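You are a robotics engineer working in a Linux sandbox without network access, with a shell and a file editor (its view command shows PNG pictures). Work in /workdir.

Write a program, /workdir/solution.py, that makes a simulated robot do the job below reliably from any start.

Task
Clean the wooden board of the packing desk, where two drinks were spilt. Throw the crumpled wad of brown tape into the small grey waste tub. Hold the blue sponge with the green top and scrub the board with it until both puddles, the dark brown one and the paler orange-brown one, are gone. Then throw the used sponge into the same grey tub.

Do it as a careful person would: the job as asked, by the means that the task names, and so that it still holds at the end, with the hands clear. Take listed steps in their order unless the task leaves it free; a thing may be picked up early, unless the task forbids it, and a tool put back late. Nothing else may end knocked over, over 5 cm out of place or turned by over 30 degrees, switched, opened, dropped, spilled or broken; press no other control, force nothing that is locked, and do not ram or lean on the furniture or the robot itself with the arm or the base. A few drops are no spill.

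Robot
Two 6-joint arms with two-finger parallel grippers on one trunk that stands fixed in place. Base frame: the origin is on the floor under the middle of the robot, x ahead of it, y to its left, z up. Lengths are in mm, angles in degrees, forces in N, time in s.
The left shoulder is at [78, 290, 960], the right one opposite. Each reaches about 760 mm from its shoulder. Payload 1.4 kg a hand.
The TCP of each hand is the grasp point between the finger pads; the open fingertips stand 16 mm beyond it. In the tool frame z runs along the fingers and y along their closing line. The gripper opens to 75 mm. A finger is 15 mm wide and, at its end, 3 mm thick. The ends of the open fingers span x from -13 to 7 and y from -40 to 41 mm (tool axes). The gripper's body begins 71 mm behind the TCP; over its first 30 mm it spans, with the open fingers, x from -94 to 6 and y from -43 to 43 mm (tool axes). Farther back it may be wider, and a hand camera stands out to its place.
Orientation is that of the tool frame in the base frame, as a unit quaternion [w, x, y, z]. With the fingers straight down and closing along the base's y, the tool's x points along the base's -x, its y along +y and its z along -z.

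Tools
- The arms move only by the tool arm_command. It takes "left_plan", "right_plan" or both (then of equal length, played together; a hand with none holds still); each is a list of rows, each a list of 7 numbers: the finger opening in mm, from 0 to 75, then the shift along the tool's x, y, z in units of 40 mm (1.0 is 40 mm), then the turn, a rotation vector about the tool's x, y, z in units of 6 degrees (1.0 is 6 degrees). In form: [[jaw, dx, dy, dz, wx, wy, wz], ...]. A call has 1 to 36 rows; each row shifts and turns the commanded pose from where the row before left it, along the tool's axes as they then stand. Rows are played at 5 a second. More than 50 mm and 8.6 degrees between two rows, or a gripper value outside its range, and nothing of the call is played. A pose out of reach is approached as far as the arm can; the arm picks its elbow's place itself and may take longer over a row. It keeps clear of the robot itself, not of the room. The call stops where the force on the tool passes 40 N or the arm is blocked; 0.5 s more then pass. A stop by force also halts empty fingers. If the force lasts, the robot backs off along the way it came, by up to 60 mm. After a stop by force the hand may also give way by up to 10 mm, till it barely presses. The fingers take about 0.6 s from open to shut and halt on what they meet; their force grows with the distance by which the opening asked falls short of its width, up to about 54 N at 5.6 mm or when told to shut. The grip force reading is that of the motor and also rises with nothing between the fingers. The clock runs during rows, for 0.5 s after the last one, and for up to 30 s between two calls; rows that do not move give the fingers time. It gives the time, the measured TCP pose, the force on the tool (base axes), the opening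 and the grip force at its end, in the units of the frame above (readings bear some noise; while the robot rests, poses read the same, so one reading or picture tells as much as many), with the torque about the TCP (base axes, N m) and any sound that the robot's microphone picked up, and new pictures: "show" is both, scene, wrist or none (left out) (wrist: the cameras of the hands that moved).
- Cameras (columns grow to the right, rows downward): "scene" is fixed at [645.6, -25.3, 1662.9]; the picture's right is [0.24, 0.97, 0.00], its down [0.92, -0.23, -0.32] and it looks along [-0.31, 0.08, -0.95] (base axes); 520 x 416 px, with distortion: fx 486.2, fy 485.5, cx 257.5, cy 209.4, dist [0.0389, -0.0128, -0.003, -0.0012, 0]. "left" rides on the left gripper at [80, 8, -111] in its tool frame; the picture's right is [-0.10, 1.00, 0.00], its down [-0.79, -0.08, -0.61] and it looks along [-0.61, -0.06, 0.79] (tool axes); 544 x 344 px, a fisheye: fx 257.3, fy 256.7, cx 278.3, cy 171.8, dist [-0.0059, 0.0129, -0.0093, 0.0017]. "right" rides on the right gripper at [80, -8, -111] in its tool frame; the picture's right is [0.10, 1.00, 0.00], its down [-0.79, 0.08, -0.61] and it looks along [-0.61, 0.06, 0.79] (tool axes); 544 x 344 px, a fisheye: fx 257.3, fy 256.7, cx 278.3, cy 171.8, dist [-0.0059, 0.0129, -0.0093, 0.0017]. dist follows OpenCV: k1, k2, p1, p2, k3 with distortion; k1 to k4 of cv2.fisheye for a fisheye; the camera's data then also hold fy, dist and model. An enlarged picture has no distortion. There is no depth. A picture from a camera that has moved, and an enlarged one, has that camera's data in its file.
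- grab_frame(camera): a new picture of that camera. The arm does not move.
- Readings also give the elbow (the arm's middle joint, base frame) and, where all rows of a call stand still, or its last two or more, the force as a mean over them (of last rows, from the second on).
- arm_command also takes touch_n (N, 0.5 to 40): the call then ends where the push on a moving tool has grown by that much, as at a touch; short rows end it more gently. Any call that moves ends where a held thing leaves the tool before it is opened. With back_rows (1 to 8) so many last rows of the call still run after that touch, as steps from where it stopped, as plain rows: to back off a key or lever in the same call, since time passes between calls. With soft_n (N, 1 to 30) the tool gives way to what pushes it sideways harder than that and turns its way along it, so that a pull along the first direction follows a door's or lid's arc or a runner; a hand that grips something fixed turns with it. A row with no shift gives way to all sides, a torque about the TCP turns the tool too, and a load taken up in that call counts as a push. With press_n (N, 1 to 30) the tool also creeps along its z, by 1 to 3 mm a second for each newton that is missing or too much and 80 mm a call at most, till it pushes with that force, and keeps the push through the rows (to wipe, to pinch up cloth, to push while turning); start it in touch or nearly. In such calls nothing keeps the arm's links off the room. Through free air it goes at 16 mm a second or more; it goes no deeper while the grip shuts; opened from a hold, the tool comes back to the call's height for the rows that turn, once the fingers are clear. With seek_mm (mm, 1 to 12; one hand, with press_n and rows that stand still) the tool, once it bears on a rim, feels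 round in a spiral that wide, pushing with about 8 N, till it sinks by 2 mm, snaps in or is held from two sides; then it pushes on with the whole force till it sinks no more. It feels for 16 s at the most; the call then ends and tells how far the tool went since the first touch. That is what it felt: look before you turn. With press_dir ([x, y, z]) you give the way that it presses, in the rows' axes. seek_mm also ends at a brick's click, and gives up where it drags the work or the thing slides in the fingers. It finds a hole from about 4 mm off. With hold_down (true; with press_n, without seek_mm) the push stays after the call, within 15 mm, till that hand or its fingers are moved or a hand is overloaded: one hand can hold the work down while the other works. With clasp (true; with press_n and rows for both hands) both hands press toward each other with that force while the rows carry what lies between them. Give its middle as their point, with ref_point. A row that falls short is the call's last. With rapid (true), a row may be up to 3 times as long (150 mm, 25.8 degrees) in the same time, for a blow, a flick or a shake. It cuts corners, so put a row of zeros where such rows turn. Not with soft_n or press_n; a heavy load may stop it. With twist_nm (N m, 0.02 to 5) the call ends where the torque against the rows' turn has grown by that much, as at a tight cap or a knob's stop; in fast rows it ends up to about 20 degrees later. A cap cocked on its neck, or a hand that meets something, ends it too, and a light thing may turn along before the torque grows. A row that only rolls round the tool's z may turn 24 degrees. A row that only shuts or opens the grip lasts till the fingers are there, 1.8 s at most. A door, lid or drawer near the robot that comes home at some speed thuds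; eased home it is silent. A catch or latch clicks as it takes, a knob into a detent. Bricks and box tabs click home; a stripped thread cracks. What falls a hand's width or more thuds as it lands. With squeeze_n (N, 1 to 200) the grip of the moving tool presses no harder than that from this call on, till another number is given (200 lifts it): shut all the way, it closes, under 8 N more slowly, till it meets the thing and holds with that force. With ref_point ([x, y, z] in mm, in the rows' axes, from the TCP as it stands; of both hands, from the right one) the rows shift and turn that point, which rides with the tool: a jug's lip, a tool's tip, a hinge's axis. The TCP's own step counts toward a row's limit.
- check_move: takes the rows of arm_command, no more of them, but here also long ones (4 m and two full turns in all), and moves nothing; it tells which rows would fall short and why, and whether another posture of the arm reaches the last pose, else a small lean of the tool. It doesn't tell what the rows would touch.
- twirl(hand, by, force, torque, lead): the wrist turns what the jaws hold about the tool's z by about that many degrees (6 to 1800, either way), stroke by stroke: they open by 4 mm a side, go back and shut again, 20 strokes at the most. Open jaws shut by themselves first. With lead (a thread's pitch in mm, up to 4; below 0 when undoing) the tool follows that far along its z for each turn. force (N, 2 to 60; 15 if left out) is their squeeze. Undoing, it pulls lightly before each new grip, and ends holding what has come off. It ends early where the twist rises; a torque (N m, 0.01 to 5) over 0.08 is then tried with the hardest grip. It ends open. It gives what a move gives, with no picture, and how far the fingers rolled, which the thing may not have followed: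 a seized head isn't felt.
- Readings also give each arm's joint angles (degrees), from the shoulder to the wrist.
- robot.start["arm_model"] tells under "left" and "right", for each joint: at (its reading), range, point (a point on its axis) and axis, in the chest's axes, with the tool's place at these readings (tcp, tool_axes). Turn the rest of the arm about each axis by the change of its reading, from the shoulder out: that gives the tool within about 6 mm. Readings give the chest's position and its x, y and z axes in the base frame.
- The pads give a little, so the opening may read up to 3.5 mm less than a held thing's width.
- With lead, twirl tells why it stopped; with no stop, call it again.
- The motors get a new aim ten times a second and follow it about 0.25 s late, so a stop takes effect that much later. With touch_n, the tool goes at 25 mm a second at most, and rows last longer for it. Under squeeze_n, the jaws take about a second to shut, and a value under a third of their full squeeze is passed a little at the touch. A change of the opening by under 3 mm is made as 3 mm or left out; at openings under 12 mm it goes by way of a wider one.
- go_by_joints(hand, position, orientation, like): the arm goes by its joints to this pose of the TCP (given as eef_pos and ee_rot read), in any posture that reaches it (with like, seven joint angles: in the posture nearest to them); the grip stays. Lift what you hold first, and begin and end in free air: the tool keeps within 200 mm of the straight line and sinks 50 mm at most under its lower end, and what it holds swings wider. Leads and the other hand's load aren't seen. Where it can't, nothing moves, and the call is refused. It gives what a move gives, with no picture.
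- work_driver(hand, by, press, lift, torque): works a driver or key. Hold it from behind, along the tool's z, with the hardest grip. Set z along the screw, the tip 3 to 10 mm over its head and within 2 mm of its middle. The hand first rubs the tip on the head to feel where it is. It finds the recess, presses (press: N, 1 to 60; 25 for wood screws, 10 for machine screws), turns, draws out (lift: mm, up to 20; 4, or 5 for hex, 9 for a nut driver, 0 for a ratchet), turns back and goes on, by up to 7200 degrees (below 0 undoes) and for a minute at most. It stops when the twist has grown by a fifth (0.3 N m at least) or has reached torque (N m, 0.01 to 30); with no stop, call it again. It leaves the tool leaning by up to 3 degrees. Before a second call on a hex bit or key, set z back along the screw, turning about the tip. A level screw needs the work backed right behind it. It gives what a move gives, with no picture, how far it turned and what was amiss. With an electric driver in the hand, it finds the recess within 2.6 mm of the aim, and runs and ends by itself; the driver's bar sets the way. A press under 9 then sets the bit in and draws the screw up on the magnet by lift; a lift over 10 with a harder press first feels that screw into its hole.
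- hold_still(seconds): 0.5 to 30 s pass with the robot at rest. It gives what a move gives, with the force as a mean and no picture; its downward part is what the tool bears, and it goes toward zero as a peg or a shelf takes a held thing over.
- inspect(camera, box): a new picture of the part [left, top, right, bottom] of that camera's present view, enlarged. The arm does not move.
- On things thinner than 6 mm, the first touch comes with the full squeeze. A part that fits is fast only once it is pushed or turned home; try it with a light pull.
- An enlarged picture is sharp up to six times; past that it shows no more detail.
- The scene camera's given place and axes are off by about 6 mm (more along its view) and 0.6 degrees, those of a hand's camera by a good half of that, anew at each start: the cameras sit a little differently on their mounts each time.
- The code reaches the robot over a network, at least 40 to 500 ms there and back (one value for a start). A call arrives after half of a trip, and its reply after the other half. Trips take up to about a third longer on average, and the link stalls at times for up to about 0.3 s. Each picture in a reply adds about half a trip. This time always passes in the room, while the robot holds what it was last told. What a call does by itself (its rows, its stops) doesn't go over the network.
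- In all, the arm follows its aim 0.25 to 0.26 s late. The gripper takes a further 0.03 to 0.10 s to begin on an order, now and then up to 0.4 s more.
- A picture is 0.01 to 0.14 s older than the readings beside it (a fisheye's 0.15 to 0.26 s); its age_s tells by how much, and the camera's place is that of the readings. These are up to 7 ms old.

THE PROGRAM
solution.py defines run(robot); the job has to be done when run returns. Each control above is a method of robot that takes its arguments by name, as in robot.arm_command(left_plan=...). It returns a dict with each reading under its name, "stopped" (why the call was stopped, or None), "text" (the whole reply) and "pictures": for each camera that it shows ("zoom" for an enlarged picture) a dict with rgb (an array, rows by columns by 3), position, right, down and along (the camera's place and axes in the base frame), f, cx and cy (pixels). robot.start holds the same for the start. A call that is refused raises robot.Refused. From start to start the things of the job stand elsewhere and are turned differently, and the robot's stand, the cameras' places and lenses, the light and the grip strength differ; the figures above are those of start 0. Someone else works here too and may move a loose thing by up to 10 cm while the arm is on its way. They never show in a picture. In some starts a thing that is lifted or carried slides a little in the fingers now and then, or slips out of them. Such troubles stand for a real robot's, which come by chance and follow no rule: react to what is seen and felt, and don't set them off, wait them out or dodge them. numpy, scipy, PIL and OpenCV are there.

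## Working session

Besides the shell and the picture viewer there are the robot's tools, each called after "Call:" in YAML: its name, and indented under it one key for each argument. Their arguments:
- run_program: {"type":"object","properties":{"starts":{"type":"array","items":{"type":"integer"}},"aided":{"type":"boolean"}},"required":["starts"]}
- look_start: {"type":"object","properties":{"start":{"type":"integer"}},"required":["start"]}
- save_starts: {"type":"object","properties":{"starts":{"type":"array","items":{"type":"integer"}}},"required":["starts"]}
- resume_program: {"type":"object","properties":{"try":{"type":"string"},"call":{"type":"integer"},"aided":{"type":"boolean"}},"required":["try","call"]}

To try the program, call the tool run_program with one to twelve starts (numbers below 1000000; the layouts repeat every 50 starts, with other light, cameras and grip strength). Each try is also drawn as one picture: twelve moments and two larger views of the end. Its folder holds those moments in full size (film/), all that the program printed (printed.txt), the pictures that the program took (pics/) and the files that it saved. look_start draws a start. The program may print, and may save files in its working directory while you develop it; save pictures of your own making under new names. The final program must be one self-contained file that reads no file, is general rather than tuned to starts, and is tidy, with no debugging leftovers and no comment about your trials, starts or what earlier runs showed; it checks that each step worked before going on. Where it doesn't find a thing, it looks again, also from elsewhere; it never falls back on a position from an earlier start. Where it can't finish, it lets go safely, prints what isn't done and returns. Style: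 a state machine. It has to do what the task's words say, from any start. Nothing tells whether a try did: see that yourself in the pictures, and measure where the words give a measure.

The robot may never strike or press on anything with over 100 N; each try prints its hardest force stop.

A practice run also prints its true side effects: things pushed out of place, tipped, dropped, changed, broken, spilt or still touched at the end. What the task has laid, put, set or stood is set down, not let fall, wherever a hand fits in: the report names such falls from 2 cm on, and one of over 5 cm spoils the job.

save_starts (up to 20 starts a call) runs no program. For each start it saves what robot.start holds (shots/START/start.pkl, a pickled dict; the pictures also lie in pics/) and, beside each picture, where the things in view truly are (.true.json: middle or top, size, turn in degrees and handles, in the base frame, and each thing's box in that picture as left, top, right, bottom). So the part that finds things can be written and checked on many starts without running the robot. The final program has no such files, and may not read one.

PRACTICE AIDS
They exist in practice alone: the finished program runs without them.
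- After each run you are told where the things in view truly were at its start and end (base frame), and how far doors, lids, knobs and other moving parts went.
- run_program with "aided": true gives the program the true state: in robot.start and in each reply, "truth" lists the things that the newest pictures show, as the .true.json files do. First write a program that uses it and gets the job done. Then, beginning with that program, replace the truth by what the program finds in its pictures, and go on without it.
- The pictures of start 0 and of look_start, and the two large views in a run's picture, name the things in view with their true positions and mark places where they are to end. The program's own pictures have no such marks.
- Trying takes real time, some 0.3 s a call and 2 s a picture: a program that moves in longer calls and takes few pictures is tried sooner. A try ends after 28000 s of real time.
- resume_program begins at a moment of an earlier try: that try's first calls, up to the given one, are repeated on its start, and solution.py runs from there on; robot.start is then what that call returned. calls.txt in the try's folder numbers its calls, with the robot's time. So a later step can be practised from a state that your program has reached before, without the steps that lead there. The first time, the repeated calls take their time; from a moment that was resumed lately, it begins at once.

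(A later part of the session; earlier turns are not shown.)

```bash
cd /workdir; cat src/3_arm.py src/4_plan.py
```

```text
# -------------------------------------------------------------------------------- arms

OPEN = 75.0
CAMERA_ON_TOOL = np.array([80.0, 0.0, -111.0])
WRIST_ON_TOOL = np.array([-44.0, 0.0, -190.0])
MAX_ROWS = 36
EMPTY_WIDTH = 6.0
NEAREST_X = (255.0, 200.0)      # for the TCP and the camera, to stay off the robot's stand


def gripper_points(opening):
    """Points on the outside of the tapered fingers, the body and the camera (tool frame)."""
    points = []
    for share in np.linspace(0, 1, 17):
        for x in np.linspace(7, -13 - 60 * share, 4):
            points += [(x, side * (opening / 2 + 3 + 21 * share), 16 - 80 * share) for side in (-1, 1)]
    points += [(x, y, -71) for x in (6, -44, -94) for y in (-52, 0, 52)]
    points += [CAMERA_ON_TOOL + (x, y, z) for x in (-13, 13) for y in (-22, 22) for z in (-13, 13)]
    return np.array(points, float)


def fingertips(opening):
    return np.array([(x, y, 16.0) for x in (-13, 7) for y in (-opening / 2, opening / 2)])


def finger_points(opening, side):
    """Corners of one finger (tool frame)."""
    corners = np.array([(7, 0, 16), (7, 3, 16), (-10, 0, 11), (7, 0, -64), (7, 24, -64), (-64, 0, -64)], float)
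    return (corners + [0, opening / 2, 0]) * [1, side, 1]


def tip_depth(pose, opening):
    """How far the lowest fingertip is below the grasp point."""
    return -float((fingertips(opening) @ pose.axes.T)[:, 2].min())


class Kinematics:
    """Tells which poses an arm reaches with its elbow bent and its joints off their ends."""
    JOINTS = [0, 1, 3, 4, 5, 6]

    def __init__(self, start, side):
        model = start["arm_model"][side]
        chest_axes, chest = np.array(start["chest axes"]).T, np.array(start["chest position"])
        self.rest = np.radians(model["at"])[self.JOINTS]
        self.limits = np.radians(np.array(model["range"])[self.JOINTS] + [4, -4])
        self.limits[2, 0], self.limits[3, 1] = np.radians([30, 75])     # elbow and wrist pitch
        self.pivots = np.array(model["point"])[self.JOINTS] @ chest_axes.T + chest
        self.spins = np.array(model["axis"])[self.JOINTS] @ chest_axes.T
        self.spins /= np.linalg.norm(self.spins, axis=1)[:, None]
        self.tcp = chest_axes @ np.array(model["tcp"]) + chest
        self.tool = chest_axes @ np.array(model["tool_axes"]).T
        self.base = self.pivots[0, :2]

    def forward(self, joints):
        """TCP, tool axes, joint axes and joint places for rows of joint angles (radians)."""
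        turn, shift = np.tile(np.eye(3), (len(joints), 1, 1)), np.zeros((len(joints), 3))
        spins, pivots = [], []
        for spin, pivot, change in zip(self.spins, self.pivots, (joints - self.rest).T):
            spins.append(turn @ spin)
            pivots.append(turn @ pivot + shift)
            turn = turn @ Rotation.from_rotvec(np.outer(change, spin)).as_matrix()
            shift = pivots[-1] - turn @ pivot
        return turn @ self.tcp + shift, turn @ self.tool, np.stack(spins, 1), np.stack(pivots, 1)

    def reaches(self, poses):
        """For each pose, whether the arm can take it."""
        positions = np.array([pose.position for pose in poses])
        angles = np.array([(-pose.tilt, pose.roll, pose.heading) for pose in poses])
        axes = Rotation.from_euler("yxz", angles, degrees=True).as_matrix() @ FINGERS_DOWN
        radial = np.arctan2(*(positions[:, :2] - self.base).T[::-1])
        joints = np.tile(np.radians([0.0, 55, 60, 55, 90, 0]), (len(poses), 1))
        joints[:, 0] = radial * np.sign(self.spins[0, 2])
        joints[:, 5] = (np.radians(angles[:, 2]) - radial) * np.sign(self.spins[5, 2])
        for _ in range(25):
            joints = np.clip(joints, *self.limits.T)
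            tcp, tool, spins, pivots = self.forward(joints)
            twist = Rotation.from_matrix(axes @ tool.transpose(0, 2, 1)).as_rotvec()
            error = np.hstack([positions - tcp, 200 * twist])
            slopes = np.concatenate([np.cross(spins, tcp[:, None] - pivots), 200 * spins], axis=2)
            step = np.linalg.solve(slopes @ slopes.transpose(0, 2, 1) + 200 * np.eye(6),
                                   slopes @ error[..., None])[..., 0]
            joints = joints + step / np.maximum(1, np.abs(step).max(axis=1, keepdims=True) / 0.4)
        ahead = np.column_stack([positions[:, 0], (positions + axes @ CAMERA_ON_TOOL)[:, 0]])
        return (np.linalg.norm(error, axis=1) < 1.0) & (ahead > NEAREST_X).all(axis=1)

    def cheapest(self, options):
        """Of (cost, poses, plan) options, the cheapest plan whose poses are all in reach."""
        options = sorted(options, key=lambda option: option[0])
        for first in range(0, len(options), 150):
            batch = options[first:first + 150]
            reached = iter(self.reaches([pose for _, poses, _ in batch for pose in poses]))
            for _, poses, plan in batch:
                if all([next(reached) for _ in poses]):
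                    return plan
        return None


class CameraMount:
    """Learns how far a hand camera sits off its given place, from the open fingers' edges."""
    FINGER_EDGE = np.array([(-35, 0, -25), (-10, 0, 9), (6.5, 0, 14.5), (7, 2, 14.5),
                            (7, 6.5, -10), (7, 18, -40)])

    def __init__(self):
        steps = np.meshgrid(np.arange(-8, 8.1, 0.5), np.arange(-8, 8.1, 1), np.arange(-6, 6.1, 2))
        self.shifts = np.column_stack([step.ravel() for step in steps])    # right, down, along
        self.votes = -0.001 * (self.shifts ** 2).sum(axis=1)

    @staticmethod
    def _axes(picture):
        return np.array([picture["right"], picture["down"], picture["along"]])

    def learn(self, picture, pose, opening):
        light = cv2.GaussianBlur(np.log(picture["rgb"].sum(axis=2).astype("f4") + 30), (0, 0), 0.8)
        edge = np.vstack([np.linspace(a, b, 8, endpoint=False)
                          for a, b in zip(self.FINGER_EDGE, self.FINGER_EDGE[1:])])
        for side in (-1, 1):
            points = pose.carry((edge + [0, opening / 2, 0]) * [1, side, 1])
            cells = np.dstack(project(picture, points - (self.shifts @ self._axes(picture))[:, None]))
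            outward = side * np.gradient(cells, axis=1)[..., ::-1] * [1, -1]
            outward *= 1.5 / np.linalg.norm(outward, axis=2, keepdims=True)
            outside, inside = (cv2.remap(light, (cells + way * outward).astype("f4"), None, cv2.INTER_LINEAR)
                               for way in (1, -1))
            self.votes += np.clip(outside - inside, -0.1, 0.5).mean(axis=1)

    def corrected(self, picture):
        shift = self.shifts[np.argmax(self.votes)] @ self._axes(picture)
        return dict(picture, position=np.asarray(picture["position"]) + shift)


class Setback(Exception):
    """A step did not work out; the job goes back to looking at the desk."""


class Arm:
    """One arm, moved to poses in the base frame.

    Rows of arm_command are steps from the commanded pose, which the soft arm trails and
    which cannot be read; `aim` keeps track of it.
    """

    def __init__(self, robot, side):
        self.robot, self.side = robot, side
        self.model = Kinematics(robot.start, side)
        self._read(robot.start)
        self.aim = self.pose
        self.opening = OPEN
        self.load = None              # points round what the hand holds, in the tool frame
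        self.offset = np.zeros(3)     # from the scene camera's places to this arm's readings
        self.wood_colour = Map(robot.start["pictures"][side]).wood_colour
        self.mount = CameraMount()
        self.mount.learn(robot.start["pictures"][side], self.pose, self.width)

    def _read(self, reply):
        w, x, y, z = reply[f"{self.side}_ee_rot"]
        self.pose = Pose.of(reply[f"{self.side}_eef_pos"], Rotation.from_quat([x, y, z, w]).as_matrix())
        self.width = reply[f"{self.side}_grip_width"]
        self.force = np.array(reply[f"{self.side}_force"])  # dbg
        self.reply = reply

    def radial(self, xy):
        return bearing(xy - self.model.base)

    def distance(self, xy):
        return float(np.linalg.norm(xy - self.model.base))

    def hand(self):
        """Points on the gripper and its load (tool frame)."""
        return np.vstack([self.load, gripper_points(self.width)])

    def outline(self):
        """Points whose hull holds the load, the hand and the forearm, as the scene camera sees them."""
        joints = [self.pose.carry(WRIST_ON_TOOL), self.reply[f"{self.side}_elbow"]]
        cube = np.array(list(product((-50, 50), repeat=3)))
        return np.vstack([self.pose.carry(self.hand()), *(cube + joint for joint in joints)]) - self.offset

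    def _play(self, path, **options):
        """Play one row for each pose of the path."""
        for first in range(0, len(path), MAX_ROWS):
            rows = []
            for pose in path[first:first + MAX_ROWS]:
                axes = self.aim.axes
                turn = Rotation.from_matrix(axes.T @ pose.axes).as_rotvec(degrees=True)
                shift = axes.T @ (pose.position - self.aim.position)
                rows.append([float(value) for value in (self.opening, *shift / 40, *turn / 6)])
                self.aim = pose
            self._read(self.robot.arm_command(**{f"{self.side}_plan": rows}, **options))
            if self.reply["stopped"]:
                self.aim = self.pose
                raise Setback(f"the {self.side} arm stopped: {self.reply['stopped']}")
            if self.load is not None and self.width < EMPTY_WIDTH:
                raise Setback(f"the {self.side} hand is empty")

    def _path(self, poses, step):
        path, last = [], self.aim
        for pose in poses:
            rows = max(np.linalg.norm(pose.position - last.position) / step,
                       np.abs(pose.angles - last.angles).sum() / 6, 1)
            rows = int(np.ceil(rows))
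            path += [last.toward(pose, (row + 1) / rows) for row in range(rows)]
            last = pose
        return path

    def slide(self, *poses, step=20):
        self._play(self._path(poses, step))

    def move(self, *poses, step=30):
        """A move that ends in free air, where the arm rests near its aim even if rows fell short."""
        self.slide(*poses, step=step)
        lag = np.array([9, 9, 16])
        self.aim = Pose(self.pose.position + np.clip(self.aim.position - self.pose.position, -lag, lag),
                        *(self.pose.angles + np.clip(self.aim.angles - self.pose.angles, -2.5, 2.5)))

    def approach(self, pose, step=12):
        """Go to a pose nearby, making up for the lag that the last reading showed."""
        lag = self.pose.position - self.aim.position
        self.move(pose.shifted(-lag * [0.6, 0.6, 1]), step=step)

    def centre_on(self, xy, tolerance=1.5):
        """Nudge the hand along its closing line until it is over this place."""
        across = at(unit(self.aim.heading + 90), 0)
        for _ in range(4):
            miss = (xy - self.pose.xy) @ across[:2]
            if abs(miss) < tolerance:
                return
            self.move(self.aim.shifted(0.8 * miss * across))

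    def sink_to(self, z, step=8):
        """Sink through free air to this height."""
        for _ in range(5):
            if self.pose.z - z < 1.0:
                return
            self.move(self.aim.at_height(z - max(0.0, self.pose.z - self.aim.z)), step=step)
        if self.pose.z - z > 4:
            raise Setback(f"something is under the {self.side} hand")

    def rise_to(self, z, step=15):
        if self.pose.z < z - 3:
            self.move(self.aim.at_height(z + 7), step=step)

    def touch_down(self, expected_z, give):
        """Sink until the hand or its load bears on the board and the arm has given way this much."""
        self.slide(self.aim.shifted(-max(12.0, self.pose.z - expected_z - 12) * UP), step=8)
        free_lag = min(self.pose.z - self.aim.z, 14.0)
        while (missing := give + free_lag - (self.pose.z - self.aim.z)) > 1:
            if self.pose.z < expected_z - 30:
                raise Setback(f"the {self.side} hand does not feel the board")
            self.slide(self.aim.shifted(-(missing + 2) * UP), step=8)
            self.robot.say("   td", self.pose.position, self.pose.z - self.aim.z, free_lag, self.force)  # dbg

    def holds(self):
        """Whether the load is still there once the fingers have had time to shut."""
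        if self.load is not None:
            self._read(self.robot.hold_still(seconds=1.5))
            if self.width < EMPTY_WIDTH:
                self.load = None
        return self.load is not None

    def set_jaws(self, opening, squeeze=200):
        self.opening, self.load = opening, None
        self._play([self.aim] * 2, squeeze_n=squeeze)

    def picture(self):
        self._play([self.aim], show="wrist")
        picture = self.reply["pictures"][self.side]
        if self.opening > 40 and self.width > 40:
            self.mount.learn(picture, self.pose, self.width)
        return dict(self.mount.corrected(picture), wood_colour=self.wood_colour)

    def look(self):
        picture = self.picture()
        parts = [finger_points(self.width, side) for side in (-1, 1)]
        parts += [] if self.load is None else [self.load]
        return CloseUp(picture, [self.pose.carry(part) for part in parts])


# ---------------------------------------------------------------------------- planning

TRAVEL_Z = 865.0            # at this height the hand and its load pass over the tub
RELEASE_LIFT = 35.0         # by which the hand rises from what it has let go
TUB_WALL = 4.0
WAD_GRIP_HEIGHT = 3.0       # of the fingertips above the board
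SPONGE_GRIP_HEIGHT = 12.0
SPONGE_GRIP_BACK = 6.0      # leaning fingers bear on the sponge ahead of the grasp point
SCRUB_TILT = 45.0           # the lean that lets the right arm reach the far side of the board
SCRUB_ROOM = 22.0           # that the sponge needs between a puddle and the tub
SCRUB_LAG = 12.0            # by which the sponge trails its aim as it slides


def shortfall(value, wanted):
    return max(0.0, wanted - value)


def with_tips_at(pose, opening, z):
    return pose.at_height(z + tip_depth(pose, opening))


def crowding(points, obstacles, wanted=12.0):
    """By how much these points come nearer to the obstacles than is wanted."""
    return sum(shortfall(box.distance(points).min(), wanted) for box in obstacles)


def with_reserve(arm, pose, spare=10.0):
    """The pose, the one above it, and both a little farther out, to leave room to correct."""
    poses = [pose, pose.at_height(max(TRAVEL_Z, pose.z + RELEASE_LIFT))]
    return poses + [p.over(p.xy + spare * unit(arm.radial(p.xy))) for p in poses]


def width_across(wad, heading):
    along, across = unit(heading - wad.yaw)
    return float(np.hypot(wad.length * across, wad.width * along))


def plan_wad_grip(arm, wad, obstacles, shunned):
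    """The best (cost, pose, opening) in which this arm takes the wad, or None.

    Headings near the shunned ones cost more.
    """
    options = []
    for turn, (room, aside) in product(range(-105, 106, 7), ((30, 0), (18, 0), (22, -6), (22, 6))):
        heading = arm.radial(wad.xy) + turn
        skew = abs(wrap(heading - wad.yaw, 180))
        opening = min(OPEN, width_across(wad, heading) + room)
        hand = gripper_points(opening)
        base_cost = (min(skew ** 2 / 30, 60 + (90 - skew) ** 2 / 10) + abs(turn) / 12 + (30 - room)
                     + 2 * abs(aside) + 20 * sum(abs(wrap(heading - other)) < 30 for other in shunned))
        for tilt, roll, back in product((15, 25, 35, 45), (0, -10, 10), (0, 10) if skew > 70 else (0,)):
            xy = wad.xy + aside * unit(heading + 90) - back * unit(heading)
            pose = with_tips_at(Pose(at(xy, 0), heading, tilt, roll), opening, wad.foot + WAD_GRIP_HEIGHT)
            sight = np.linspace(at(wad.xy, wad.top), pose.carry(CAMERA_ON_TOOL) + 35 * UP, 12)
            cost = (base_cost + (tilt - 25) ** 2 / 25 + abs(roll) + back * (55 - tilt) / 12
                    + 5 * crowding(pose.carry(hand), obstacles) + 20 * crowding(sight, obstacles, 2))
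            options.append((cost, with_reserve(arm, pose), (cost, pose, opening)))
    return arm.model.cheapest(options)


def plan_feel(arm, grip, view, obstacles):
    """A pose like the grip in which the shut fingers touch bare wood close by, or None."""
    room = view.room()
    options = []
    for distance, angle in product((45, 60, 80, 110), range(0, 360, 20)):
        pose = with_tips_at(grip.over(grip.xy + distance * unit(angle)), 0, BOARD_Z)
        cost = (distance / 5 + 2 * shortfall(view.sample(room, pose.carry(fingertips(0))).min(), 20)
                + 3 * crowding(pose.carry(gripper_points(0)), obstacles, 15))
        options.append((cost, with_reserve(arm, pose), pose))
    return arm.model.cheapest(options)


def sponge_grip(sponge, heading, tilt, roll=0.0, back=SPONGE_GRIP_BACK):
    pose = Pose(at(sponge.xy - back * unit(heading), 0), heading, tilt, roll)
    return with_tips_at(pose, OPEN, sponge.foot + SPONGE_GRIP_HEIGHT)


def sponge_grips(arm, sponge, obstacles, tilts, rolls=(0,)):
    """(cost, pose) for ways to take the sponge across its width."""
    for half_turn, tilt, roll, back in product((0, 180), tilts, rolls, (0, 10, -10)):
        turn = wrap(sponge.yaw + half_turn - arm.radial(sponge.xy))
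        pose = sponge_grip(sponge, arm.radial(sponge.xy) + turn, tilt, roll, SPONGE_GRIP_BACK + back)
        yield (abs(tilt - 25) / 3 + 2 * abs(roll) + abs(back) + abs(turn) / 12
               + 3 * crowding(pose.carry(gripper_points(OPEN)), obstacles)), pose


def plan_handover(giver, taker, view, sponge, tub):
    """Poses in which the giver takes the sponge and sets it down to suit the taker, or None."""
    room = view.room(ignored=sponge)
    options = []
    for xy in view.xy[::8, ::8][room[::8, ::8] > 45]:
        if taker.distance(xy) < 620 and giver.distance(xy) < 520:
            for turn in (0, -15, -30):
                spot = replace(sponge, xy=xy, yaw=taker.radial(xy) + turn)
                grip = sponge_grip(spot, spot.yaw, SCRUB_TILT)
                cost = (3 * shortfall(view.sample(room, spot.surface()).min(), 35) + abs(turn) / 5
                        + np.linalg.norm(xy - sponge.xy) / 20
                        + 3 * crowding(grip.carry(gripper_points(OPEN)), [tub], 20))
                options.append((cost, with_reserve(taker, grip, 30), spot))
    spot = taker.model.cheapest(options)
    if not spot:
        return None
    options = []
    for cost, grip in sponge_grips(giver, sponge, [tub], (4, 12, 18, 25, 32, 40, 48), (0, -6, 6, -12, 12)):
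        back = (sponge.xy - grip.xy) @ unit(grip.heading)
        for heading in (spot.yaw, spot.yaw - 180):
            put = sponge_grip(spot, heading, grip.tilt, grip.roll, back)
            extra = (abs(heading - grip.heading) / 20 + abs(heading - giver.radial(spot.xy)) / 8
                     + 3 * crowding(put.carry(gripper_points(OPEN)), [tub]))
            options.append((cost + extra, with_reserve(giver, grip) + [put, put.shifted(40 * UP)], (grip, put)))
    return giver.model.cheapest(options)


def plan_drop(arm, tub, tilt):
    """The pose from which the arm's load falls most freely into the tub, or None."""
    mouth = replace(tub, length=tub.length - 2 * TUB_WALL, width=tub.width - 2 * TUB_WALL)
    hand = np.vstack([arm.load, fingertips(OPEN)])
    radial = arm.radial(tub.xy)
    options = []
    for turn, more_tilt, roll in product(range(-100, 101, 5), range(0, 41, 8), range(0, 49, 12)):
        if tilt + more_tilt > 62:
            continue
        pose = Pose(np.zeros(3), radial + turn, tilt + more_tilt, -np.sign(turn) * roll)
        height = tub.top + 12 - pose.carry(hand)[:, 2].min()
        points = pose.carry(arm.load)[:, :2]
        for short in (0, 7, 14):
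            xy = tub.xy - short * unit(radial) - points.mean(axis=0)
            margin = -mouth.outline_distance(points + xy).max()
            cost = -min(margin, 20) + roll / 8 + more_tilt / 8 + short / 4 + abs(turn) / 40
            drop = replace(pose, position=at(xy, height))
            options += [(cost + (20 - spare) / 2, with_reserve(arm, drop, spare), drop) for spare in (20, 10, 0)]
    return arm.model.cheapest(options)


def clear_place(view, tub, puddles):
    """The nearest free place at which the tub leaves room to scrub the puddles, or None."""
    free = view.room(ignored=tub) > 0
    for distance, angle in product(range(10, 121, 5), range(0, 360, 10)):
        place = replace(tub, xy=tub.xy + distance * unit(angle))
        if (place.outline_distance(np.vstack(puddles)).min() > SCRUB_ROOM + 20
                and free[view.footprint(place.surface()[:, :2], 2)].all()):
            return place
    return None


def plan_tub_grip(arm, tub, shift, obstacles):
    """The pose in which the fingers pinch a wall of the tub to slide it by this shift, or None."""
    options = []
    for wall, way, tilt in product((0, 90, 180, 270), (-90, 90), (15, 25, 35, 45)):
        xy = tub.xy + ((tub.width if wall % 180 else tub.length) - TUB_WALL) / 2 * unit(tub.yaw + wall)
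        turn = wrap(tub.yaw + wall + way - arm.radial(xy))
        grip = with_tips_at(Pose(at(xy, 0), arm.radial(xy) + turn, tilt), 0, tub.top - 20)
        cost = abs(turn) / 10 + tilt / 5 + crowding(grip.carry(gripper_points(OPEN)), obstacles)
        options.append((cost, with_reserve(arm, grip) + with_reserve(arm, grip.shifted(shift)), grip))
    return arm.model.cheapest(options)


def scrubbing_give(arm, xy):
    """How far the arm, which is softer farther out, gives way when it bears down with about 5 N."""
    return float(np.clip(15 * (arm.distance(xy) / 570) ** 2, 8, 18))


def scrubbing_aim(pose):
    """The aim that holds the hand in this pose once the arm has given way against the board."""
    return replace(pose, tilt=pose.tilt - 5).shifted(-at(17 * unit(pose.heading), 26))


def scrub_loop(stain, heading, margin):
    """Places for the sponge's middle on a loop that takes it over all of a stain and a margin."""
    axes = np.array([unit(heading), unit(heading + 90)])
    local = stain @ axes.T
    low, high = local.min(axis=0), local.max(axis=0)
    half = np.maximum((high - low - [SPONGE.length, SPONGE.width]) / 2 + [30, 24], 18) + SCRUB_LAG + margin
    circle = np.array([unit(angle) for angle in range(0, 360, 30)])
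    return ((low + high) / 2 + half * np.sign(circle) * np.abs(circle) ** 0.7) @ axes


def plan_scrub(arm, stain, grip, tub, headings, margin):
    """A loop of poses that scrubs the stain with the sponge as taken by this grip, or None.

    Each pose is drawn toward the stain's middle as far as reach and the tub demand.
    """
    hand = arm.hand()
    shares = np.linspace(1, -0.5, 10)
    options = []
    for heading in headings:
        pose = replace(grip.over((0, 0)), heading=heading)
        turn = heading - arm.radial(stain.mean(axis=0))
        lead = pose.carry(arm.load)[:, :2].mean(axis=0)
        places = scrub_loop(stain, heading, margin) - lead
        middle = places.mean(axis=0)
        poses = [pose.over(middle + share * (xy - middle)) for xy in places for share in shares]
        fine = arm.model.reaches([scrubbing_aim(p) for p in poses])
        fine = (fine & [not crowding(p.carry(hand), [tub], 2) for p in poses]).reshape(len(places), -1)
        loop = [poses[k * len(shares) + row.argmax()] for k, row in enumerate(fine) if row.any()]
        if len(loop) > 3:
            covers = [replace(SPONGE, xy=p.xy + lead, yaw=p.heading).outline_distance(stain) < -14 for p in loop]
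            dwell = np.mean(covers, axis=0)
            options.append((5 * np.mean(dwell < 0.1) - np.percentile(dwell, 2) + abs(turn) / 100, loop))
    return min(options, key=lambda option: option[0])[1] if options else None
```

```bash
cd /workdir; cat src/5_job.py | head -330
```

```text
# ----------------------------------------------------------------------------- the job

PARKED = {"left": Pose(np.array([300.0, 390.0, 1030.0]), 20, 18),
          "right": Pose(np.array([270.0, -440.0, 1000.0]), -30, 12)}
# The left hand passes here so that it stays high until it is clear of the cartons.
LEFT_GATE = Pose(np.array([300.0, 160.0, 1020.0]), -25, 18)
LOOKOUTS = [("right", (380, 20)), ("right", (470, -130)), ("left", (340, 130)), ("left", (470, 90))]
SQUEEZE = 15
CARRY_HEIGHT = 30.0
SCRUB_ROUNDS = 4            # of three loops each
ATTEMPTS = {"survey": 25, "search": 7, "take_wad": 7, "bin_wad": 8, "take_sponge": 10, "pass_sponge": 6,
            "scrub": 20, "check_board": 9, "bin_sponge": 8, "free_hand": 6, "clear_tub": 3, "return_tub": 3,
            "recover": 16, "retreat": 5}


class Job:
    """The states are the methods named in ATTEMPTS; each returns the next, or None at the end."""

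    def __init__(self, robot):
        self.robot = robot
        self.left, self.right = Arm(robot, "left"), Arm(robot, "right")
        self.arm = self.right           # the arm at work
        self.state = self.last_state = "survey"
        self.attempts = dict.fromkeys(ATTEMPTS, 0)
        self.view = Map(robot.start["pictures"]["scene"])
        self.wood_colour = self.view.wood_colour
        self.tub = self.sponge = self.wad = None
        self.tub_home = None            # where the tub stood before it was slid aside
        self.puddles = []               # each as the points that it covered at first
        self.unscrubbed = None          # a close view of each puddle
        self.stains = None              # what is still to be scrubbed, once scrubbing has begun
        self.wad_grips = []             # (arm, pose) of each try to take the wad
        self.grip = self.green_top = None
        self.opening = OPEN             # with which the hand came down round its load
        self.wad_binned = self.scrubbed = self.board_clean = self.sponge_binned = False

    def run(self):
        self.take_in(self.view)
        while self.state and self.attempts[self.state] < ATTEMPTS[self.state]:
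            self.note("STATE", self.state)
            self.attempts[self.state] += 1
            try:
                self.state = getattr(self, self.state)()
            except (Setback, self.robot.Refused) as setback:
                print(f"{self.state}: {setback}")
                self.note("SETBACK", setback)
                if self.state in ("recover", "retreat"):
                    self.state = "retreat"
                else:
                    self.state, self.last_state = "recover", self.state
        self.finish()

    # ---- looking

    def scene(self):
        picture = self.robot.grab_frame(camera="scene")["pictures"]["scene"]
        return Map(dict(picture, wood_colour=self.wood_colour))

    def scene_close(self, xy, reach):
        area = around(xy, reach)
        picture = self.robot.start["pictures"]["scene"]
        u, v = project(picture, [(x, y, BOARD_Z) for x in area[:2] for y in area[2:]])
        rows, columns = picture["rgb"].shape[:2]
        box = [int(np.clip(u.min(), 0, columns - 40)), int(np.clip(v.min(), 0, rows - 40)),
               int(np.clip(u.max() + 1, 40, columns)), int(np.clip(v.max() + 1, 40, rows))]
        picture = self.robot.inspect(camera="scene", box=box)["pictures"]["zoom"]
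        return Map(dict(picture, wood_colour=self.wood_colour), area, 1.0)

    def take_in(self, view):
        """Add what a view shows to what is known."""
        self.tub = self.tub or view.find_tub()
        self.sponge = self.sponge or view.find_sponge()
        if not self.tub:
            return
        tub = view.silhouette(self.tub.surface())
        patches = [patch for patch in view.brown_patches()
                   if self.right.distance(patch.xy) < 730 and not view.sample(tub, patch.xy)]
        self.wad = self.wad or view.wad_among(patches)
        for patch in patches:
            if patch.area > 1700 and self.stains is None:
                self.add_puddle(patch.points)

    def add_puddle(self, points):
        """Of two views of one puddle the larger counts, since something may have hidden a part."""
        for k, puddle in enumerate(self.puddles):
            if np.linalg.norm(points.mean(axis=0) - puddle.mean(axis=0)) < 60:
                self.puddles[k] = max(puddle, points, key=lambda seen: np.linalg.det(np.cov(seen.T)))
                return
        self.puddles.append(points)

    def look_in_tub(self):
        if self.tub and (self.attempts["bin_wad"] or self.attempts["take_sponge"]):
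            view = self.scene_close(self.tub.xy, 120)
            self.wad_binned |= not self.wad and view.shows_in_tub(self.tub, view.tape, 150)
            self.sponge_binned = view.shows_in_tub(self.tub, view.green | view.blue, 1800)
            self.note("in tub", self.wad_binned, self.sponge_binned)

    def obstacles(self):
        return [box for box in (self.tub, self.sponge) if box]

    def missing(self):
        found = {"the tub": self.tub, "the wad": self.wad or self.wad_binned,
                 "the sponge": self.sponge or self.sponge_binned, "a puddle": len(self.puddles) >= 2}
        return [name for name, thing in found.items() if not thing]

    def stand_aside(self, xy):
        """Hold the load over other parts of the board in turn, to give a view of this place."""
        arm = self.arm
        places = [puddle.mean(axis=0) for puddle in self.puddles] + [self.grip.xy, self.tub.xy]
        for place in sorted(places, key=lambda place: -np.linalg.norm(place - xy)):
            pose = Pose(at(place, TRAVEL_Z), arm.radial(place), self.grip.tilt)
            if arm.model.reaches([pose])[0]:
                self.travel(arm, pose, step=20)
                yield

    def tub_stayed(self):
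        """Check that the tub is where it was; if it is not, find it anew."""
        if not self.scene().tub_has_moved(self.tub, self.view, self.arm.outline()):
            return True
        self.note("TUB MOVED")
        for _ in self.stand_aside(self.tub.xy):
            view = self.scene()
            tub = view.find_tub()
            if tub:
                self.view, self.tub = view, tub
                return False
        raise Setback("the tub is out of sight")

    def locate_sponge(self):
        """Renew the arm's offset from where the scene camera sees the held sponge; gives the change."""
        arm = self.arm
        whole, layer = (arm.pose.carry(points) - arm.offset for points in (arm.load, self.green_top))
        view = self.scene_close(self.view.meets(whole.mean(axis=0) - self.view.camera, BOARD_Z), 110)
        change = -at(view.held_sponge_shift(whole, layer), 0)
        self.note("load located", change[:2], arm.offset)
        arm.offset = arm.offset + change
        return change

    # ---- moving

    def park(self, arm):
        home = PARKED[arm.side]
        if np.linalg.norm(arm.pose.position - home.position) > 25:
            arm.rise_to(TRAVEL_Z)
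            arm.move(*([LEFT_GATE, home] if arm is self.left else [home]), step=45)

    def travel(self, arm, pose, step=35):
        """Go to above this pose, high enough to pass over the tub."""
        height = max(TRAVEL_Z + arm.offset[2], pose.z)
        arm.rise_to(height)
        gate = [LEFT_GATE] if arm is self.left and arm.pose.z > 1000 else []
        arm.move(*gate, pose.at_height(height), step=step)

    def carry(self, pose):
        """Take the load to above this pose, low over the board unless the tub is in the way."""
        arm = self.arm
        above = pose.shifted(CARRY_HEIGHT * UP)
        start = arm.aim.at_height(above.z)
        swept = np.vstack([start.toward(above, share).carry(arm.hand()) for share in np.linspace(0, 1, 30)])
        if crowding(swept, [self.tub.shifted(arm.offset)], 15):
            self.travel(arm, pose, step=20)
        else:
            arm.rise_to(above.z)
        arm.move(above, step=18)

    def go_to_view(self, arm, grip, opening):
        """Go to where the hand camera sees the place of this grip."""
        self.arm = arm
        self.opening = arm.opening = opening
        back = 0.6 * (TRAVEL_Z - grip.z) * np.tan(np.radians(grip.tilt))
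        above = grip.shifted(arm.offset).at_height(TRAVEL_Z)
        views = [above.over(above.xy - share * back * unit(grip.heading)) for share in (1, 0.5, 0)]
        self.travel(arm, views[np.argmax(arm.model.reaches(views))])

    def shut_on(self, name):
        arm = self.arm
        arm.set_jaws(0, SQUEEZE)
        self.note("gripped")
        if arm.width < EMPTY_WIDTH:
            raise Setback(f"the fingers missed {name}")
        self.grip = arm.pose

    def let_go(self, opening):
        """Open the hand and lift it slowly clear; True if the fingers then shut on nothing."""
        arm = self.arm
        arm.set_jaws(opening)
        arm.rise_to(arm.pose.z + RELEASE_LIFT, step=5)
        arm.set_jaws(0, SQUEEZE)
        self.note("let go")
        return arm.width < EMPTY_WIDTH

    def set_down(self):
        """Put the load on the board.  The hand swerves as it starts to rise, so it opens just after."""
        for _ in range(3):
            self.arm.touch_down(self.grip.z + 10, 7)
            self.note("put")
            self.arm.rise_to(self.arm.pose.z + 4, step=5)
            if self.let_go(self.opening):
                return
        raise Setback("the load clings to a finger")

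    def throw(self):
        """Let the load fall into the tub; False if the tub has moved meanwhile."""
        arm = self.arm
        drop = plan_drop(arm, self.tub.shifted(arm.offset), self.grip.tilt)
        if not drop:
            raise Setback("the tub is out of reach")
        self.note("drop", drop)
        self.travel(arm, drop, step=20)
        for _ in range(3):
            arm.approach(drop)
            if not self.tub_stayed():
                return False
            if self.green_top is not None:
                drop = drop.shifted(self.locate_sponge())
            if np.linalg.norm(drop.xy - arm.pose.xy) < 5:
                break
        self.note("release", drop)
        for _ in range(3):
            if self.let_go(OPEN):
                return True
            arm.approach(drop.shifted(15 * UP))
        raise Setback("the load clings to a finger")

    # ---- states

    def survey(self):
        """With the hands out of the way, see where everything is and what is done."""
        self.park(self.left)
        self.park(self.right)
        view = self.scene()
        stayed = self.tub and not view.tub_has_moved(self.tub, self.view)
        self.tub = view.find_tub() or (self.tub if stayed else None)
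        self.view, self.sponge, self.wad = view, None, None
        self.take_in(view)
        self.look_in_tub()
        self.note("survey", self.tub, self.sponge, self.wad, [p.mean(axis=0) for p in self.puddles])
        return "search" if self.missing() else self.next_step()

    def search(self):
        """Look again for what is missing: in enlarged pictures, then with the hand cameras."""
        for xy in product((370, 530, 690), (-200, 20, 240)):
            if self.missing():
                self.take_in(self.scene_close(np.array(xy), 170))
        for side, xy in LOOKOUTS:
            if self.missing():
                arm = self.arm = getattr(self, side)
                arm.move(Pose(at(xy, 1000), arm.radial(np.array(xy)), 22))
                self.take_in(Map(arm.picture()))
                self.park(arm)
        self.look_in_tub()
        self.note("search", self.tub, self.sponge, self.wad, [p.mean(axis=0) for p in self.puddles])
        if self.missing():
            print("not in sight:", ", ".join(self.missing()))
        return self.next_step()

    def next_step(self):
        """The first step that is still to do and can be done with what is in sight."""
        if self.tub and self.wad and not self.wad_binned:
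            return "take_wad"
        if self.tub and self.sponge and self.puddles and not self.sponge_binned:
            may_begin = not self.missing() or self.attempts["search"] > 1
            return (self.tub_errand() or "take_sponge") if may_begin else "survey"
        return "survey" if self.missing() else None

    def tub_errand(self):
        """The state that slides the tub, if someone has put it by a puddle or it has to go back."""
        if self.scrubbed:
            state, due = "return_tub", self.tub_home and np.linalg.norm(self.tub.xy - self.tub_home.xy) > 30
        else:
            state, due = "clear_tub", self.tub.outline_distance(np.vstack(self.puddles)).min() < SCRUB_ROOM
        return state if due and self.attempts[state] < ATTEMPTS[state] else None

    def sight_wad(self, reach):
        """Renew the arm's offset from where its camera sees the wad."""
        arm = self.arm
        wad = arm.look().find_wad(self.wad.shifted(arm.offset), reach)
        self.note("wad seen", wad)
        if not wad or abs(wrap(wad.yaw - self.wad.yaw, 180)) > 25:
            raise Setback("the wad is not where it was")
        arm.offset = wad.middle - self.wad.middle

    def feel_board(self, grip):
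        """Touch the board beside this grip with shut fingers, to learn at what height it reads."""
        arm = self.arm
        feel = plan_feel(arm, grip, self.view, self.obstacles() + [self.wad])
        if not feel:
            raise Setback("there is no room beside the wad")
        arm.opening = 0
        self.travel(arm, feel.shifted(arm.offset))
        arm.move(feel.shifted(arm.offset + 30 * UP), step=15)
        arm.touch_down(feel.z + arm.offset[2], 6)
        self.note("felt", arm.pose.z - feel.z)
        if abs(arm.pose.z - feel.z) > 25:
            raise Setback("the fingers do not find the board beside the wad")
        arm.offset = at(arm.offset, arm.pose.z - feel.z)
        arm.rise_to(TRAVEL_Z)
        arm.opening = self.opening

    def choose_wad_grip(self):
        """The arm, pose and opening for the wad; ways already tried at this place are shunned."""
        plans = []
        for arm in (self.right, self.left):
            shunned = [grip.heading for other, grip in self.wad_grips
                       if other is arm and np.linalg.norm(grip.xy - self.wad.xy) < 25]
            plan = plan_wad_grip(arm, self.wad, self.obstacles(), shunned)
            if plan:
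                plans.append((plan[0] + 8 * (arm is self.left), arm, *plan[1:]))
        if not plans:
            raise Setback("the wad is out of reach")
        _, arm, grip, opening = min(plans, key=lambda plan: plan[0])
        self.wad_grips.append((arm, grip))
        return arm, grip, opening

    def take_wad(self):
        arm, grip, opening = self.choose_wad_grip()
        self.note("wad plan", grip, opening)
        self.go_to_view(arm, grip, opening)
        self.sight_wad(45)
        self.feel_board(grip)
        self.travel(arm, grip.shifted(arm.offset))
        for height in (62, 35):
            arm.approach(grip.shifted(arm.offset + height * UP))
            self.sight_wad(25)
        grip, wad = grip.shifted(arm.offset), self.wad.shifted(arm.offset)
        arm.approach(grip.shifted(25 * UP))
        arm.centre_on(grip.xy)
        arm.sink_to(grip.z)
```

```bash
cd /workdir; cat src/5_job.py | tail -n +331; cat src/9_debug.py; cat dev/ed.py dev/u.py dev/s.py dev/ends.py
```

```text
        self.note("down", grip)
        arm.set_jaws(width_across(wad, grip.heading) + 9)
        arm.slide(arm.aim.shifted(-11 * UP), step=6)    # the fingertips must get under the wad's bulge
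        self.note("pressed")
        arm.look()  # dbg
        self.shut_on("the wad")
        if arm.width < 0.75 * WAD.width and self.attempts["take_wad"] < 3:
            raise Setback("the fingers have only the edge of the wad")
        forward = unit(grip.heading)
        crosswise = arm.width > (WAD.length + WAD.width) / 2
        held = replace(wad, xy=arm.pose.xy + forward * ((wad.xy - arm.pose.xy) @ forward),
                       yaw=grip.heading + 90 * crosswise)
        arm.load = arm.pose.in_tool(held.surface())
        self.green_top = None
        return "bin_wad"

    def bin_wad(self):
        return "survey" if self.throw() else "bin_wad"

    def slide_tub(self, place):
        """Pinch a wall of the tub and slide it to this place."""
        arm = self.arm = self.right
        shift = at(place.xy - self.tub.xy, 0)
        grip = plan_tub_grip(arm, self.tub.shifted(arm.offset), shift, [self.sponge.shifted(arm.offset)])
        if not grip:
            raise Setback("the tub is out of reach")
        self.note("tub plan", grip, shift)
        self.opening = arm.opening = OPEN
        self.travel(arm, grip)
        arm.approach(grip.shifted(35 * UP))
        arm.sink_to(grip.z)
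        self.note("down")
        arm.look()  # dbg
        arm.set_jaws(0, SQUEEZE)
        self.note("pinched")
        arm.slide(arm.aim.shifted(shift), step=6)
        self.note("slid")
        arm.look()  # dbg
        self.let_go(OPEN)

    def clear_tub(self):
        place = clear_place(self.view, self.tub, self.puddles)
        if not place:
            raise Setback("there is no room to slide the tub to")
        self.tub_home = self.tub_home or self.tub
        self.slide_tub(place)
        return "survey"

    def return_tub(self):
        self.slide_tub(self.tub_home)
        return "survey"

    def sight_sponge(self, expected, grip, back, reach):
        """Look at the sponge; gives it and the grip on it, as they will read once the hand is down.

        The hand leans some degrees from its reading, so the sponge is seen to lean and seems
        to drift as the hand comes down.
        """
        view = self.arm.look()
        fit = view.find_sponge(expected, reach)
        self.note("sponge seen", view.fits)
        if not fit:
            raise Setback("the sponge is not where it was")
        drift = (self.arm.pose.z - fit.box.top) * fit.upright[:2]
        sponge = replace(fit.box, xy=fit.box.xy + drift)
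        heading = grip.heading + wrap(sponge.yaw - grip.heading, 180)
        roll = -np.degrees(fit.upright[:2] @ unit(heading + 90))
        return sponge, sponge_grip(sponge, heading, grip.tilt, grip.roll + roll, back)

    def grip_sponge(self, arm, planned):
        back = (self.sponge.xy - planned.xy) @ unit(planned.heading)
        self.go_to_view(arm, planned, OPEN)
        sponge, grip = self.sight_sponge(self.sponge.shifted(arm.offset), planned, back, 45)
        arm.move(grip.at_height(arm.aim.z), grip.shifted(32 * UP), step=15)
        sponge, grip = self.sight_sponge(sponge, planned, back, 20)
        arm.approach(grip.shifted(29 * UP))
        arm.centre_on(grip.xy)
        board = grip.z - SPONGE_GRIP_HEIGHT
        arm.touch_down(board, 6)
        self.note("felt", arm.pose.z - board, grip)
        if arm.pose.z - board > 16:
            raise Setback("a finger has come down on the sponge")
        sponge = sponge.shifted((arm.pose.z - board) * UP)
        height = arm.pose.z + SPONGE_GRIP_HEIGHT
        arm.rise_to(height + 11, step=6)        # the arm sinks to a height more exactly than it rises
        arm.sink_to(height)
        self.note("down")
        arm.look()  # dbg
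        arm.offset = sponge.middle - self.sponge.middle
        self.shut_on("the sponge")
        arm.load = arm.pose.in_tool(sponge.surface())
        self.green_top = arm.pose.in_tool(green_layer_of(sponge).surface())

    def take_sponge(self):
        arm = self.right
        options = sponge_grips(arm, self.sponge, [self.tub], [SCRUB_TILT])
        grip = arm.model.cheapest([(cost, with_reserve(arm, pose), pose) for cost, pose in options if cost < 40])
        if not grip:
            return "pass_sponge"
        if self.stains is None:
            self.unscrubbed = [self.scene_close(puddle.mean(axis=0), 110) for puddle in self.puddles]
        self.grip_sponge(arm, grip)
        if self.stains is None:
            self.stains = sorted(self.puddles, key=lambda puddle: arm.distance(puddle.mean(axis=0)))
        return "bin_sponge" if self.scrubbed else "scrub" if self.stains else "check_board"

    def pass_sponge(self):
        """Lay the sponge where, and turn it so that, the right hand can take it for scrubbing."""
        for arm in (self.left, self.right):
            plan = plan_handover(arm, self.right, self.view, self.sponge, self.tub)
            if plan:
                grip, put = plan
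                self.note("stage", grip, put)
                self.grip_sponge(arm, grip)
                self.carry(replace(put.shifted(arm.offset), roll=self.grip.roll))
                self.set_down()
                return "survey"
        raise Setback("the sponge is out of reach")

    def free_hand(self):
        """Put what the hand holds back where it was taken."""
        if self.arm.holds():
            self.carry(self.grip)
            self.set_down()
        return "survey"

    def scrub(self):
        if self.tub_errand():
            return "free_hand"
        arm, stain = self.right, self.stains[0]
        headings = arm.radial(stain.mean(axis=0)) + np.array([0, -15, 15, -30, 30, -50, 50])
        margin = min(7 * self.attempts["check_board"], 14)      # what was missed gets a wider loop
        for _ in range(3):
            loop = plan_scrub(arm, stain + arm.offset[:2], self.grip, self.tub.shifted(arm.offset), headings, margin)
            if not loop:
                raise Setback("a stain is out of reach")
            middle = loop[0].over(np.mean([pose.xy for pose in loop], axis=0))
            headings = [middle.heading]
            self.carry(scrubbing_aim(middle).at_height(middle.z))
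            if not self.tub_stayed():
                return "scrub"
            if np.linalg.norm(self.locate_sponge()) < 5:
                break
        arm.touch_down(middle.z, scrubbing_give(arm, middle.xy))
        self.note("down", stain.mean(axis=0), middle, len(loop), np.ptp([p.xy for p in loop], axis=0))
        arm.look()  # dbg
        depth = arm.aim.z
        for count in range(SCRUB_ROUNDS):
            poses = [middle.toward(pose, size) for size in (1, 0.6, 1) for pose in loop[::(-1) ** count]]
            arm.slide(*(scrubbing_aim(pose).at_height(depth) for pose in poses + [middle]), step=22)
            self.note("rubbed", arm.pose.z - depth)
        arm.rise_to(arm.pose.z + CARRY_HEIGHT)
        self.stains.pop(0)
        return "scrub" if self.stains else "check_board"

    def check_board(self):
        """Look closely at where the puddles were; whatever is left is scrubbed again."""
        stains = []
        for puddle, before in zip(self.puddles, self.unscrubbed):
            xy = puddle.mean(axis=0)
            residue = None
            for _ in self.stand_aside(xy):
                residue = self.scene_close(xy, 110).residue(puddle, before)
                if residue is not None:
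                    break
            if residue is None:
                raise Setback("a puddle's place is out of sight")
            self.note("residue", xy, len(residue), residue.mean(axis=0) if len(residue) else "")
            if len(residue):
                stains.append(residue)
        self.board_clean = not stains and len(self.puddles) >= 2
        self.stains = stains if self.attempts["check_board"] < 6 else []
        self.scrubbed = not self.stains
        return "bin_sponge" if self.scrubbed else "scrub"

    def bin_sponge(self):
        if self.tub_errand():
            return "free_hand"
        return "survey" if self.throw() else "bin_sponge"

    def recover(self):
        """After a setback: go on with the load if it is still held, or else start from a fresh look."""
        arm = self.arm
        if not arm.holds():
            self.let_go(self.opening)
            return "survey"
        if self.last_state == "pass_sponge":
            self.set_down()
            return "survey"
        arm.rise_to(TRAVEL_Z + arm.offset[2])
        return self.last_state

    def retreat(self):
        """The hand cannot rise straight, so it draws up toward the shoulder and turns to face outward."""
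        pose = self.arm.pose
        radial = self.arm.radial(pose.xy)
        self.arm.move(Pose(pose.position + at(-40 * unit(radial), 40), (pose.heading + radial) / 2, pose.tilt),
                      step=8)
        return "recover"

    def finish(self):
        """Leave the hands empty and clear, and tell what is not done."""
        for step in (self.free_hand, lambda: self.park(self.left), lambda: self.park(self.right)):
            try:
                step()
            except (Setback, self.robot.Refused) as setback:
                print(f"finish: {setback}")
        for puddle, b in zip(self.puddles, self.unscrubbed or []): r = self.scene_close(puddle.mean(axis=0), 110).residue(puddle, b); self.note("end", 9999 if r is None else len(r))  # dbg
        steps = {"the wad is not in the tub": self.wad_binned, "the board is not clean": self.board_clean,
                 "the sponge is not in the tub": self.sponge_binned}
        undone = [text for text, done in steps.items() if not done]
        print("Not done: " + "; ".join(undone) if undone else "Done.")


def run(robot):
    Job(robot).run()


# ---- development wrapper
np.set_printoptions(precision=1, suppress=True, linewidth=250)
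class Spy:
    def __init__(s, r):
        s.r = r; s.start = r.start; s.Refused = r.Refused; s.truth = {}; s.t = 0; s.p = 0; s.n = 0; s.side = 'right'; s.see(r.start); s.out = open('log.txt', 'w')
    def say(s, *a): print(*map(_fmt, a), file=s.out, flush=True)
    def see(s, rep):
        for t in rep.get('truth') or []: s.truth[t['name']] = t
        s.t = rep.get('time_s', s.t)
    def __getattr__(s, name):
        f = getattr(s.r, name)
        def g(**kw):
            rep = f(**kw); s.see(rep); s.n += 1; s.p += len(rep.get('pictures') or {})
            if name == 'arm_command':
                s.side = 'left' if 'left_plan' in kw else 'right'
                if rep['stopped']: print('  !!', s.n, rep['stopped'][:200], file=s.out)
                for l in rep['text'].split('\n'):
                    if 'reach' in l or 'sound' in l or 'heard' in l or 'thud' in l or 'microphone' in l: print('  !!', s.n, l[:200], file=s.out)
            return rep
        return g
def _fmt(a):
    if isinstance(a, Box): return f'Box({a.xy} yaw {wrap(a.yaw,180):.0f} foot {a.foot:.1f})'
    if isinstance(a, Pose): return f'Pose({a.position} {a.angles})'
    if isinstance(a, list): return '<'+' '.join(map(_fmt,a))+'>'
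    if isinstance(a, Fit): return f'{_fmt(a.box)} m{a.misfit:.2f} l{a.lean:.1f}'
    if isinstance(a, (float, np.floating)): return f'{a:.2f}'
    return str(a)
def _note(self, *args):
    s = self.robot; arm = getattr(self, s.side); o = ''
    if s.truth and args[0] != 'STATE':
        for n in ('tape wad', 'sponge', 'desk waste tub'):
            t = s.truth.get(n)
            if t and (np.linalg.norm(np.array(t['centre'][:2]) - arm.pose.xy) < 60 or args[0] == 'end'): o += f" T:{n.split()[-1]}{np.array(t['centre'])}"
    print(f'#{s.n} t{s.t:.0f} p{s.p}', *map(_fmt, args), '' if args[0] == 'STATE' else f'|{s.side[0]} {arm.pose.position} {arm.pose.angles} w{arm.width} F{arm.force}' + o, file=s.out, flush=True)
Job.note = _note
def run(robot):
    Job(Spy(robot)).run()
def sub(p, old, new):
    s = open(p).read(); assert s.count(old) == 1, (p, old, s.count(old)); open(p, 'w').write(s.replace(old, new))
H='/workdir/src/1_head.py'; V='/workdir/src/2_vision.py'; A='/workdir/src/3_arm.py'; P='/workdir/src/4_plan.py'; J='/workdir/src/5_job.py'
import sys,time,json,glob,os
from PIL import Image
exec(''.join(open('/workdir/src/'+f).read() for f in ['1_head.py','2_vision.py','3_arm.py','4_plan.py','5_job.py']))
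np.set_printoptions(precision=2,suppress=True,linewidth=200)
def pic(f):
    f=f[:-4] if f.endswith('.png') else f
    p=json.load(open(f+'.json'));p={k:(np.array(v) if isinstance(v,list) else v) for k,v in p.items()}
    p['rgb']=np.array(Image.open(f+'.png').convert('RGB'));return p
def tcp_of(p,side):
    s=1 if side=='left' else -1
    C=np.array([[-0.1*s,1,0],[-0.79,-0.08*s,-0.61],[-0.61,-0.06*s,0.79]]).T
    R=np.array([p['right'],p['down'],p['along']]).T@np.linalg.inv(C)
    return p['position']-R@[80,8*s,-111]
def show(ims,n,out='/workdir/view/a.png'):
    H=max(i.shape[0] for i in ims);W=max(i.shape[1] for i in ims);o=[]
    for i in ims:
        if i.ndim==2: i=np.dstack([i]*3)
        c=np.zeros((H+2,W+2,3),'u1');c[:i.shape[0],:i.shape[1]]=i.clip(0,255);o.append(c)
    while len(o)%n:o.append(o[0]*0)
    Image.fromarray(np.vstack([np.hstack(o[k:k+n]) for k in range(0,len(o),n)])).save(out)
def outline(im,m,c):
    cv2.drawContours(im,cv2.findContours(m.astype('u1'),cv2.RETR_LIST,cv2.CHAIN_APPROX_NONE)[0],-1,c,1)
def u8(v): return v.rgb.clip(0,255).astype('u1').copy()
def pose_of(p,side):
    s=1 if side=='left' else -1
    C=np.array([[-0.1*s,1,0],[-0.79,-0.08*s,-0.61],[-0.61,-0.06*s,0.79]]).T
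    R=np.array([p['right'],p['down'],p['along']]).T@np.linalg.inv(C)
    U,_,V=np.linalg.svd(R);R=U@V
    return Pose.of(p['position']-R@[80.3,8.3*s,-110.4],R)
def closeup(f,width):
    p=pic(f);ps=pose_of(p,'left' if 'left' in f else 'right')
    v=CloseUp(p,[ps.carry(finger_points(width,s)) for s in(-1,1)]);v.pose=ps;return v
def draw(v,*boxes):
    im=(255*(v.rgb.clip(0,255)/255)**.7).astype('u1').copy()
    if hasattr(v,'hidden'): outline(im,v.hidden,(0,255,255))
    for box in boxes:
      if box:
        for r in v.cells_of(box.surface()): cv2.circle(im,(int(round(r[1])),int(round(r[0]))),1,(255,0,0),-1)
    return im
def fs(fits): return ' '.join(f'[{x.box.xy} y{wrap(x.box.yaw,180):.1f} f{x.box.foot:.1f} m{x.misfit:.2f} l{x.lean:.1f}]' for x in fits if x)
import sys,glob,re,os
ds=sorted(glob.glob('/workdir/runs/*'))
ds=ds[-int(sys.argv[1]):] if len(sys.argv)==2 else [d for d in ds if int(sys.argv[1])<=int(os.path.basename(d)[:3])<=int(sys.argv[2])]
short={'survey':'S','search':'SEARCH','take_wad':'tw','bin_wad':'bw','take_sponge':'ts','pass_sponge':'ps','scrub':'sc','check_board':'ck','bin_sponge':'bs','recover':'REC'}
for d in ds:
    if not os.path.exists(d+'/log.txt'): print(d,'no log'); continue
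    L=open(d+'/log.txt').read().split('\n'); o=[];x=[]
    for l in L:
        m=re.search(r'STATE (\w+)',l)
        if m: o.append(short.get(m[1],m[1]))
        if 'SETBACK' in l or 'MOVED' in l or ('!!' in l and 'thud' not in l): x.append(l.split('|')[0][:170])
        m=re.search(r'gripped.* w([\d.]+)',l)
        if m: o.append(f'w{float(m[1]):.0f}')
        m=re.search(r'residue \[.*?\] (\d+)',l)
        if m: o.append(f'r{m[1]}')
        if 'load located None' in l: o.append('?')
        m=re.search(r'p\d+ end (\d+)',l)
        if m: o.append(f'e{m[1]}')
    print(os.path.basename(d),' '.join(o))
    for l in x[:8]: print('      ',l)
    if len(x)>8: print('       ...',len(x))
import sys,glob,os
exec(open('/workdir/dev/u.py').read())
ds=sorted(glob.glob('/workdir/runs/*'))
ds=[d for d in ds if int(sys.argv[1])<=int(os.path.basename(d)[:3])<=int(sys.argv[-1])]
ims=[]
for d in ds:
    f=sorted(glob.glob(d+'/pics/*_scene.png'))[-1]
    v=Map(pic(f),(280,800,-260,300),1.7)
    im=u8(v);cv2.putText(im,os.path.basename(d),(4,14),0,0.45,(255,255,0),1);ims.append(im)
show(ims,4)
```

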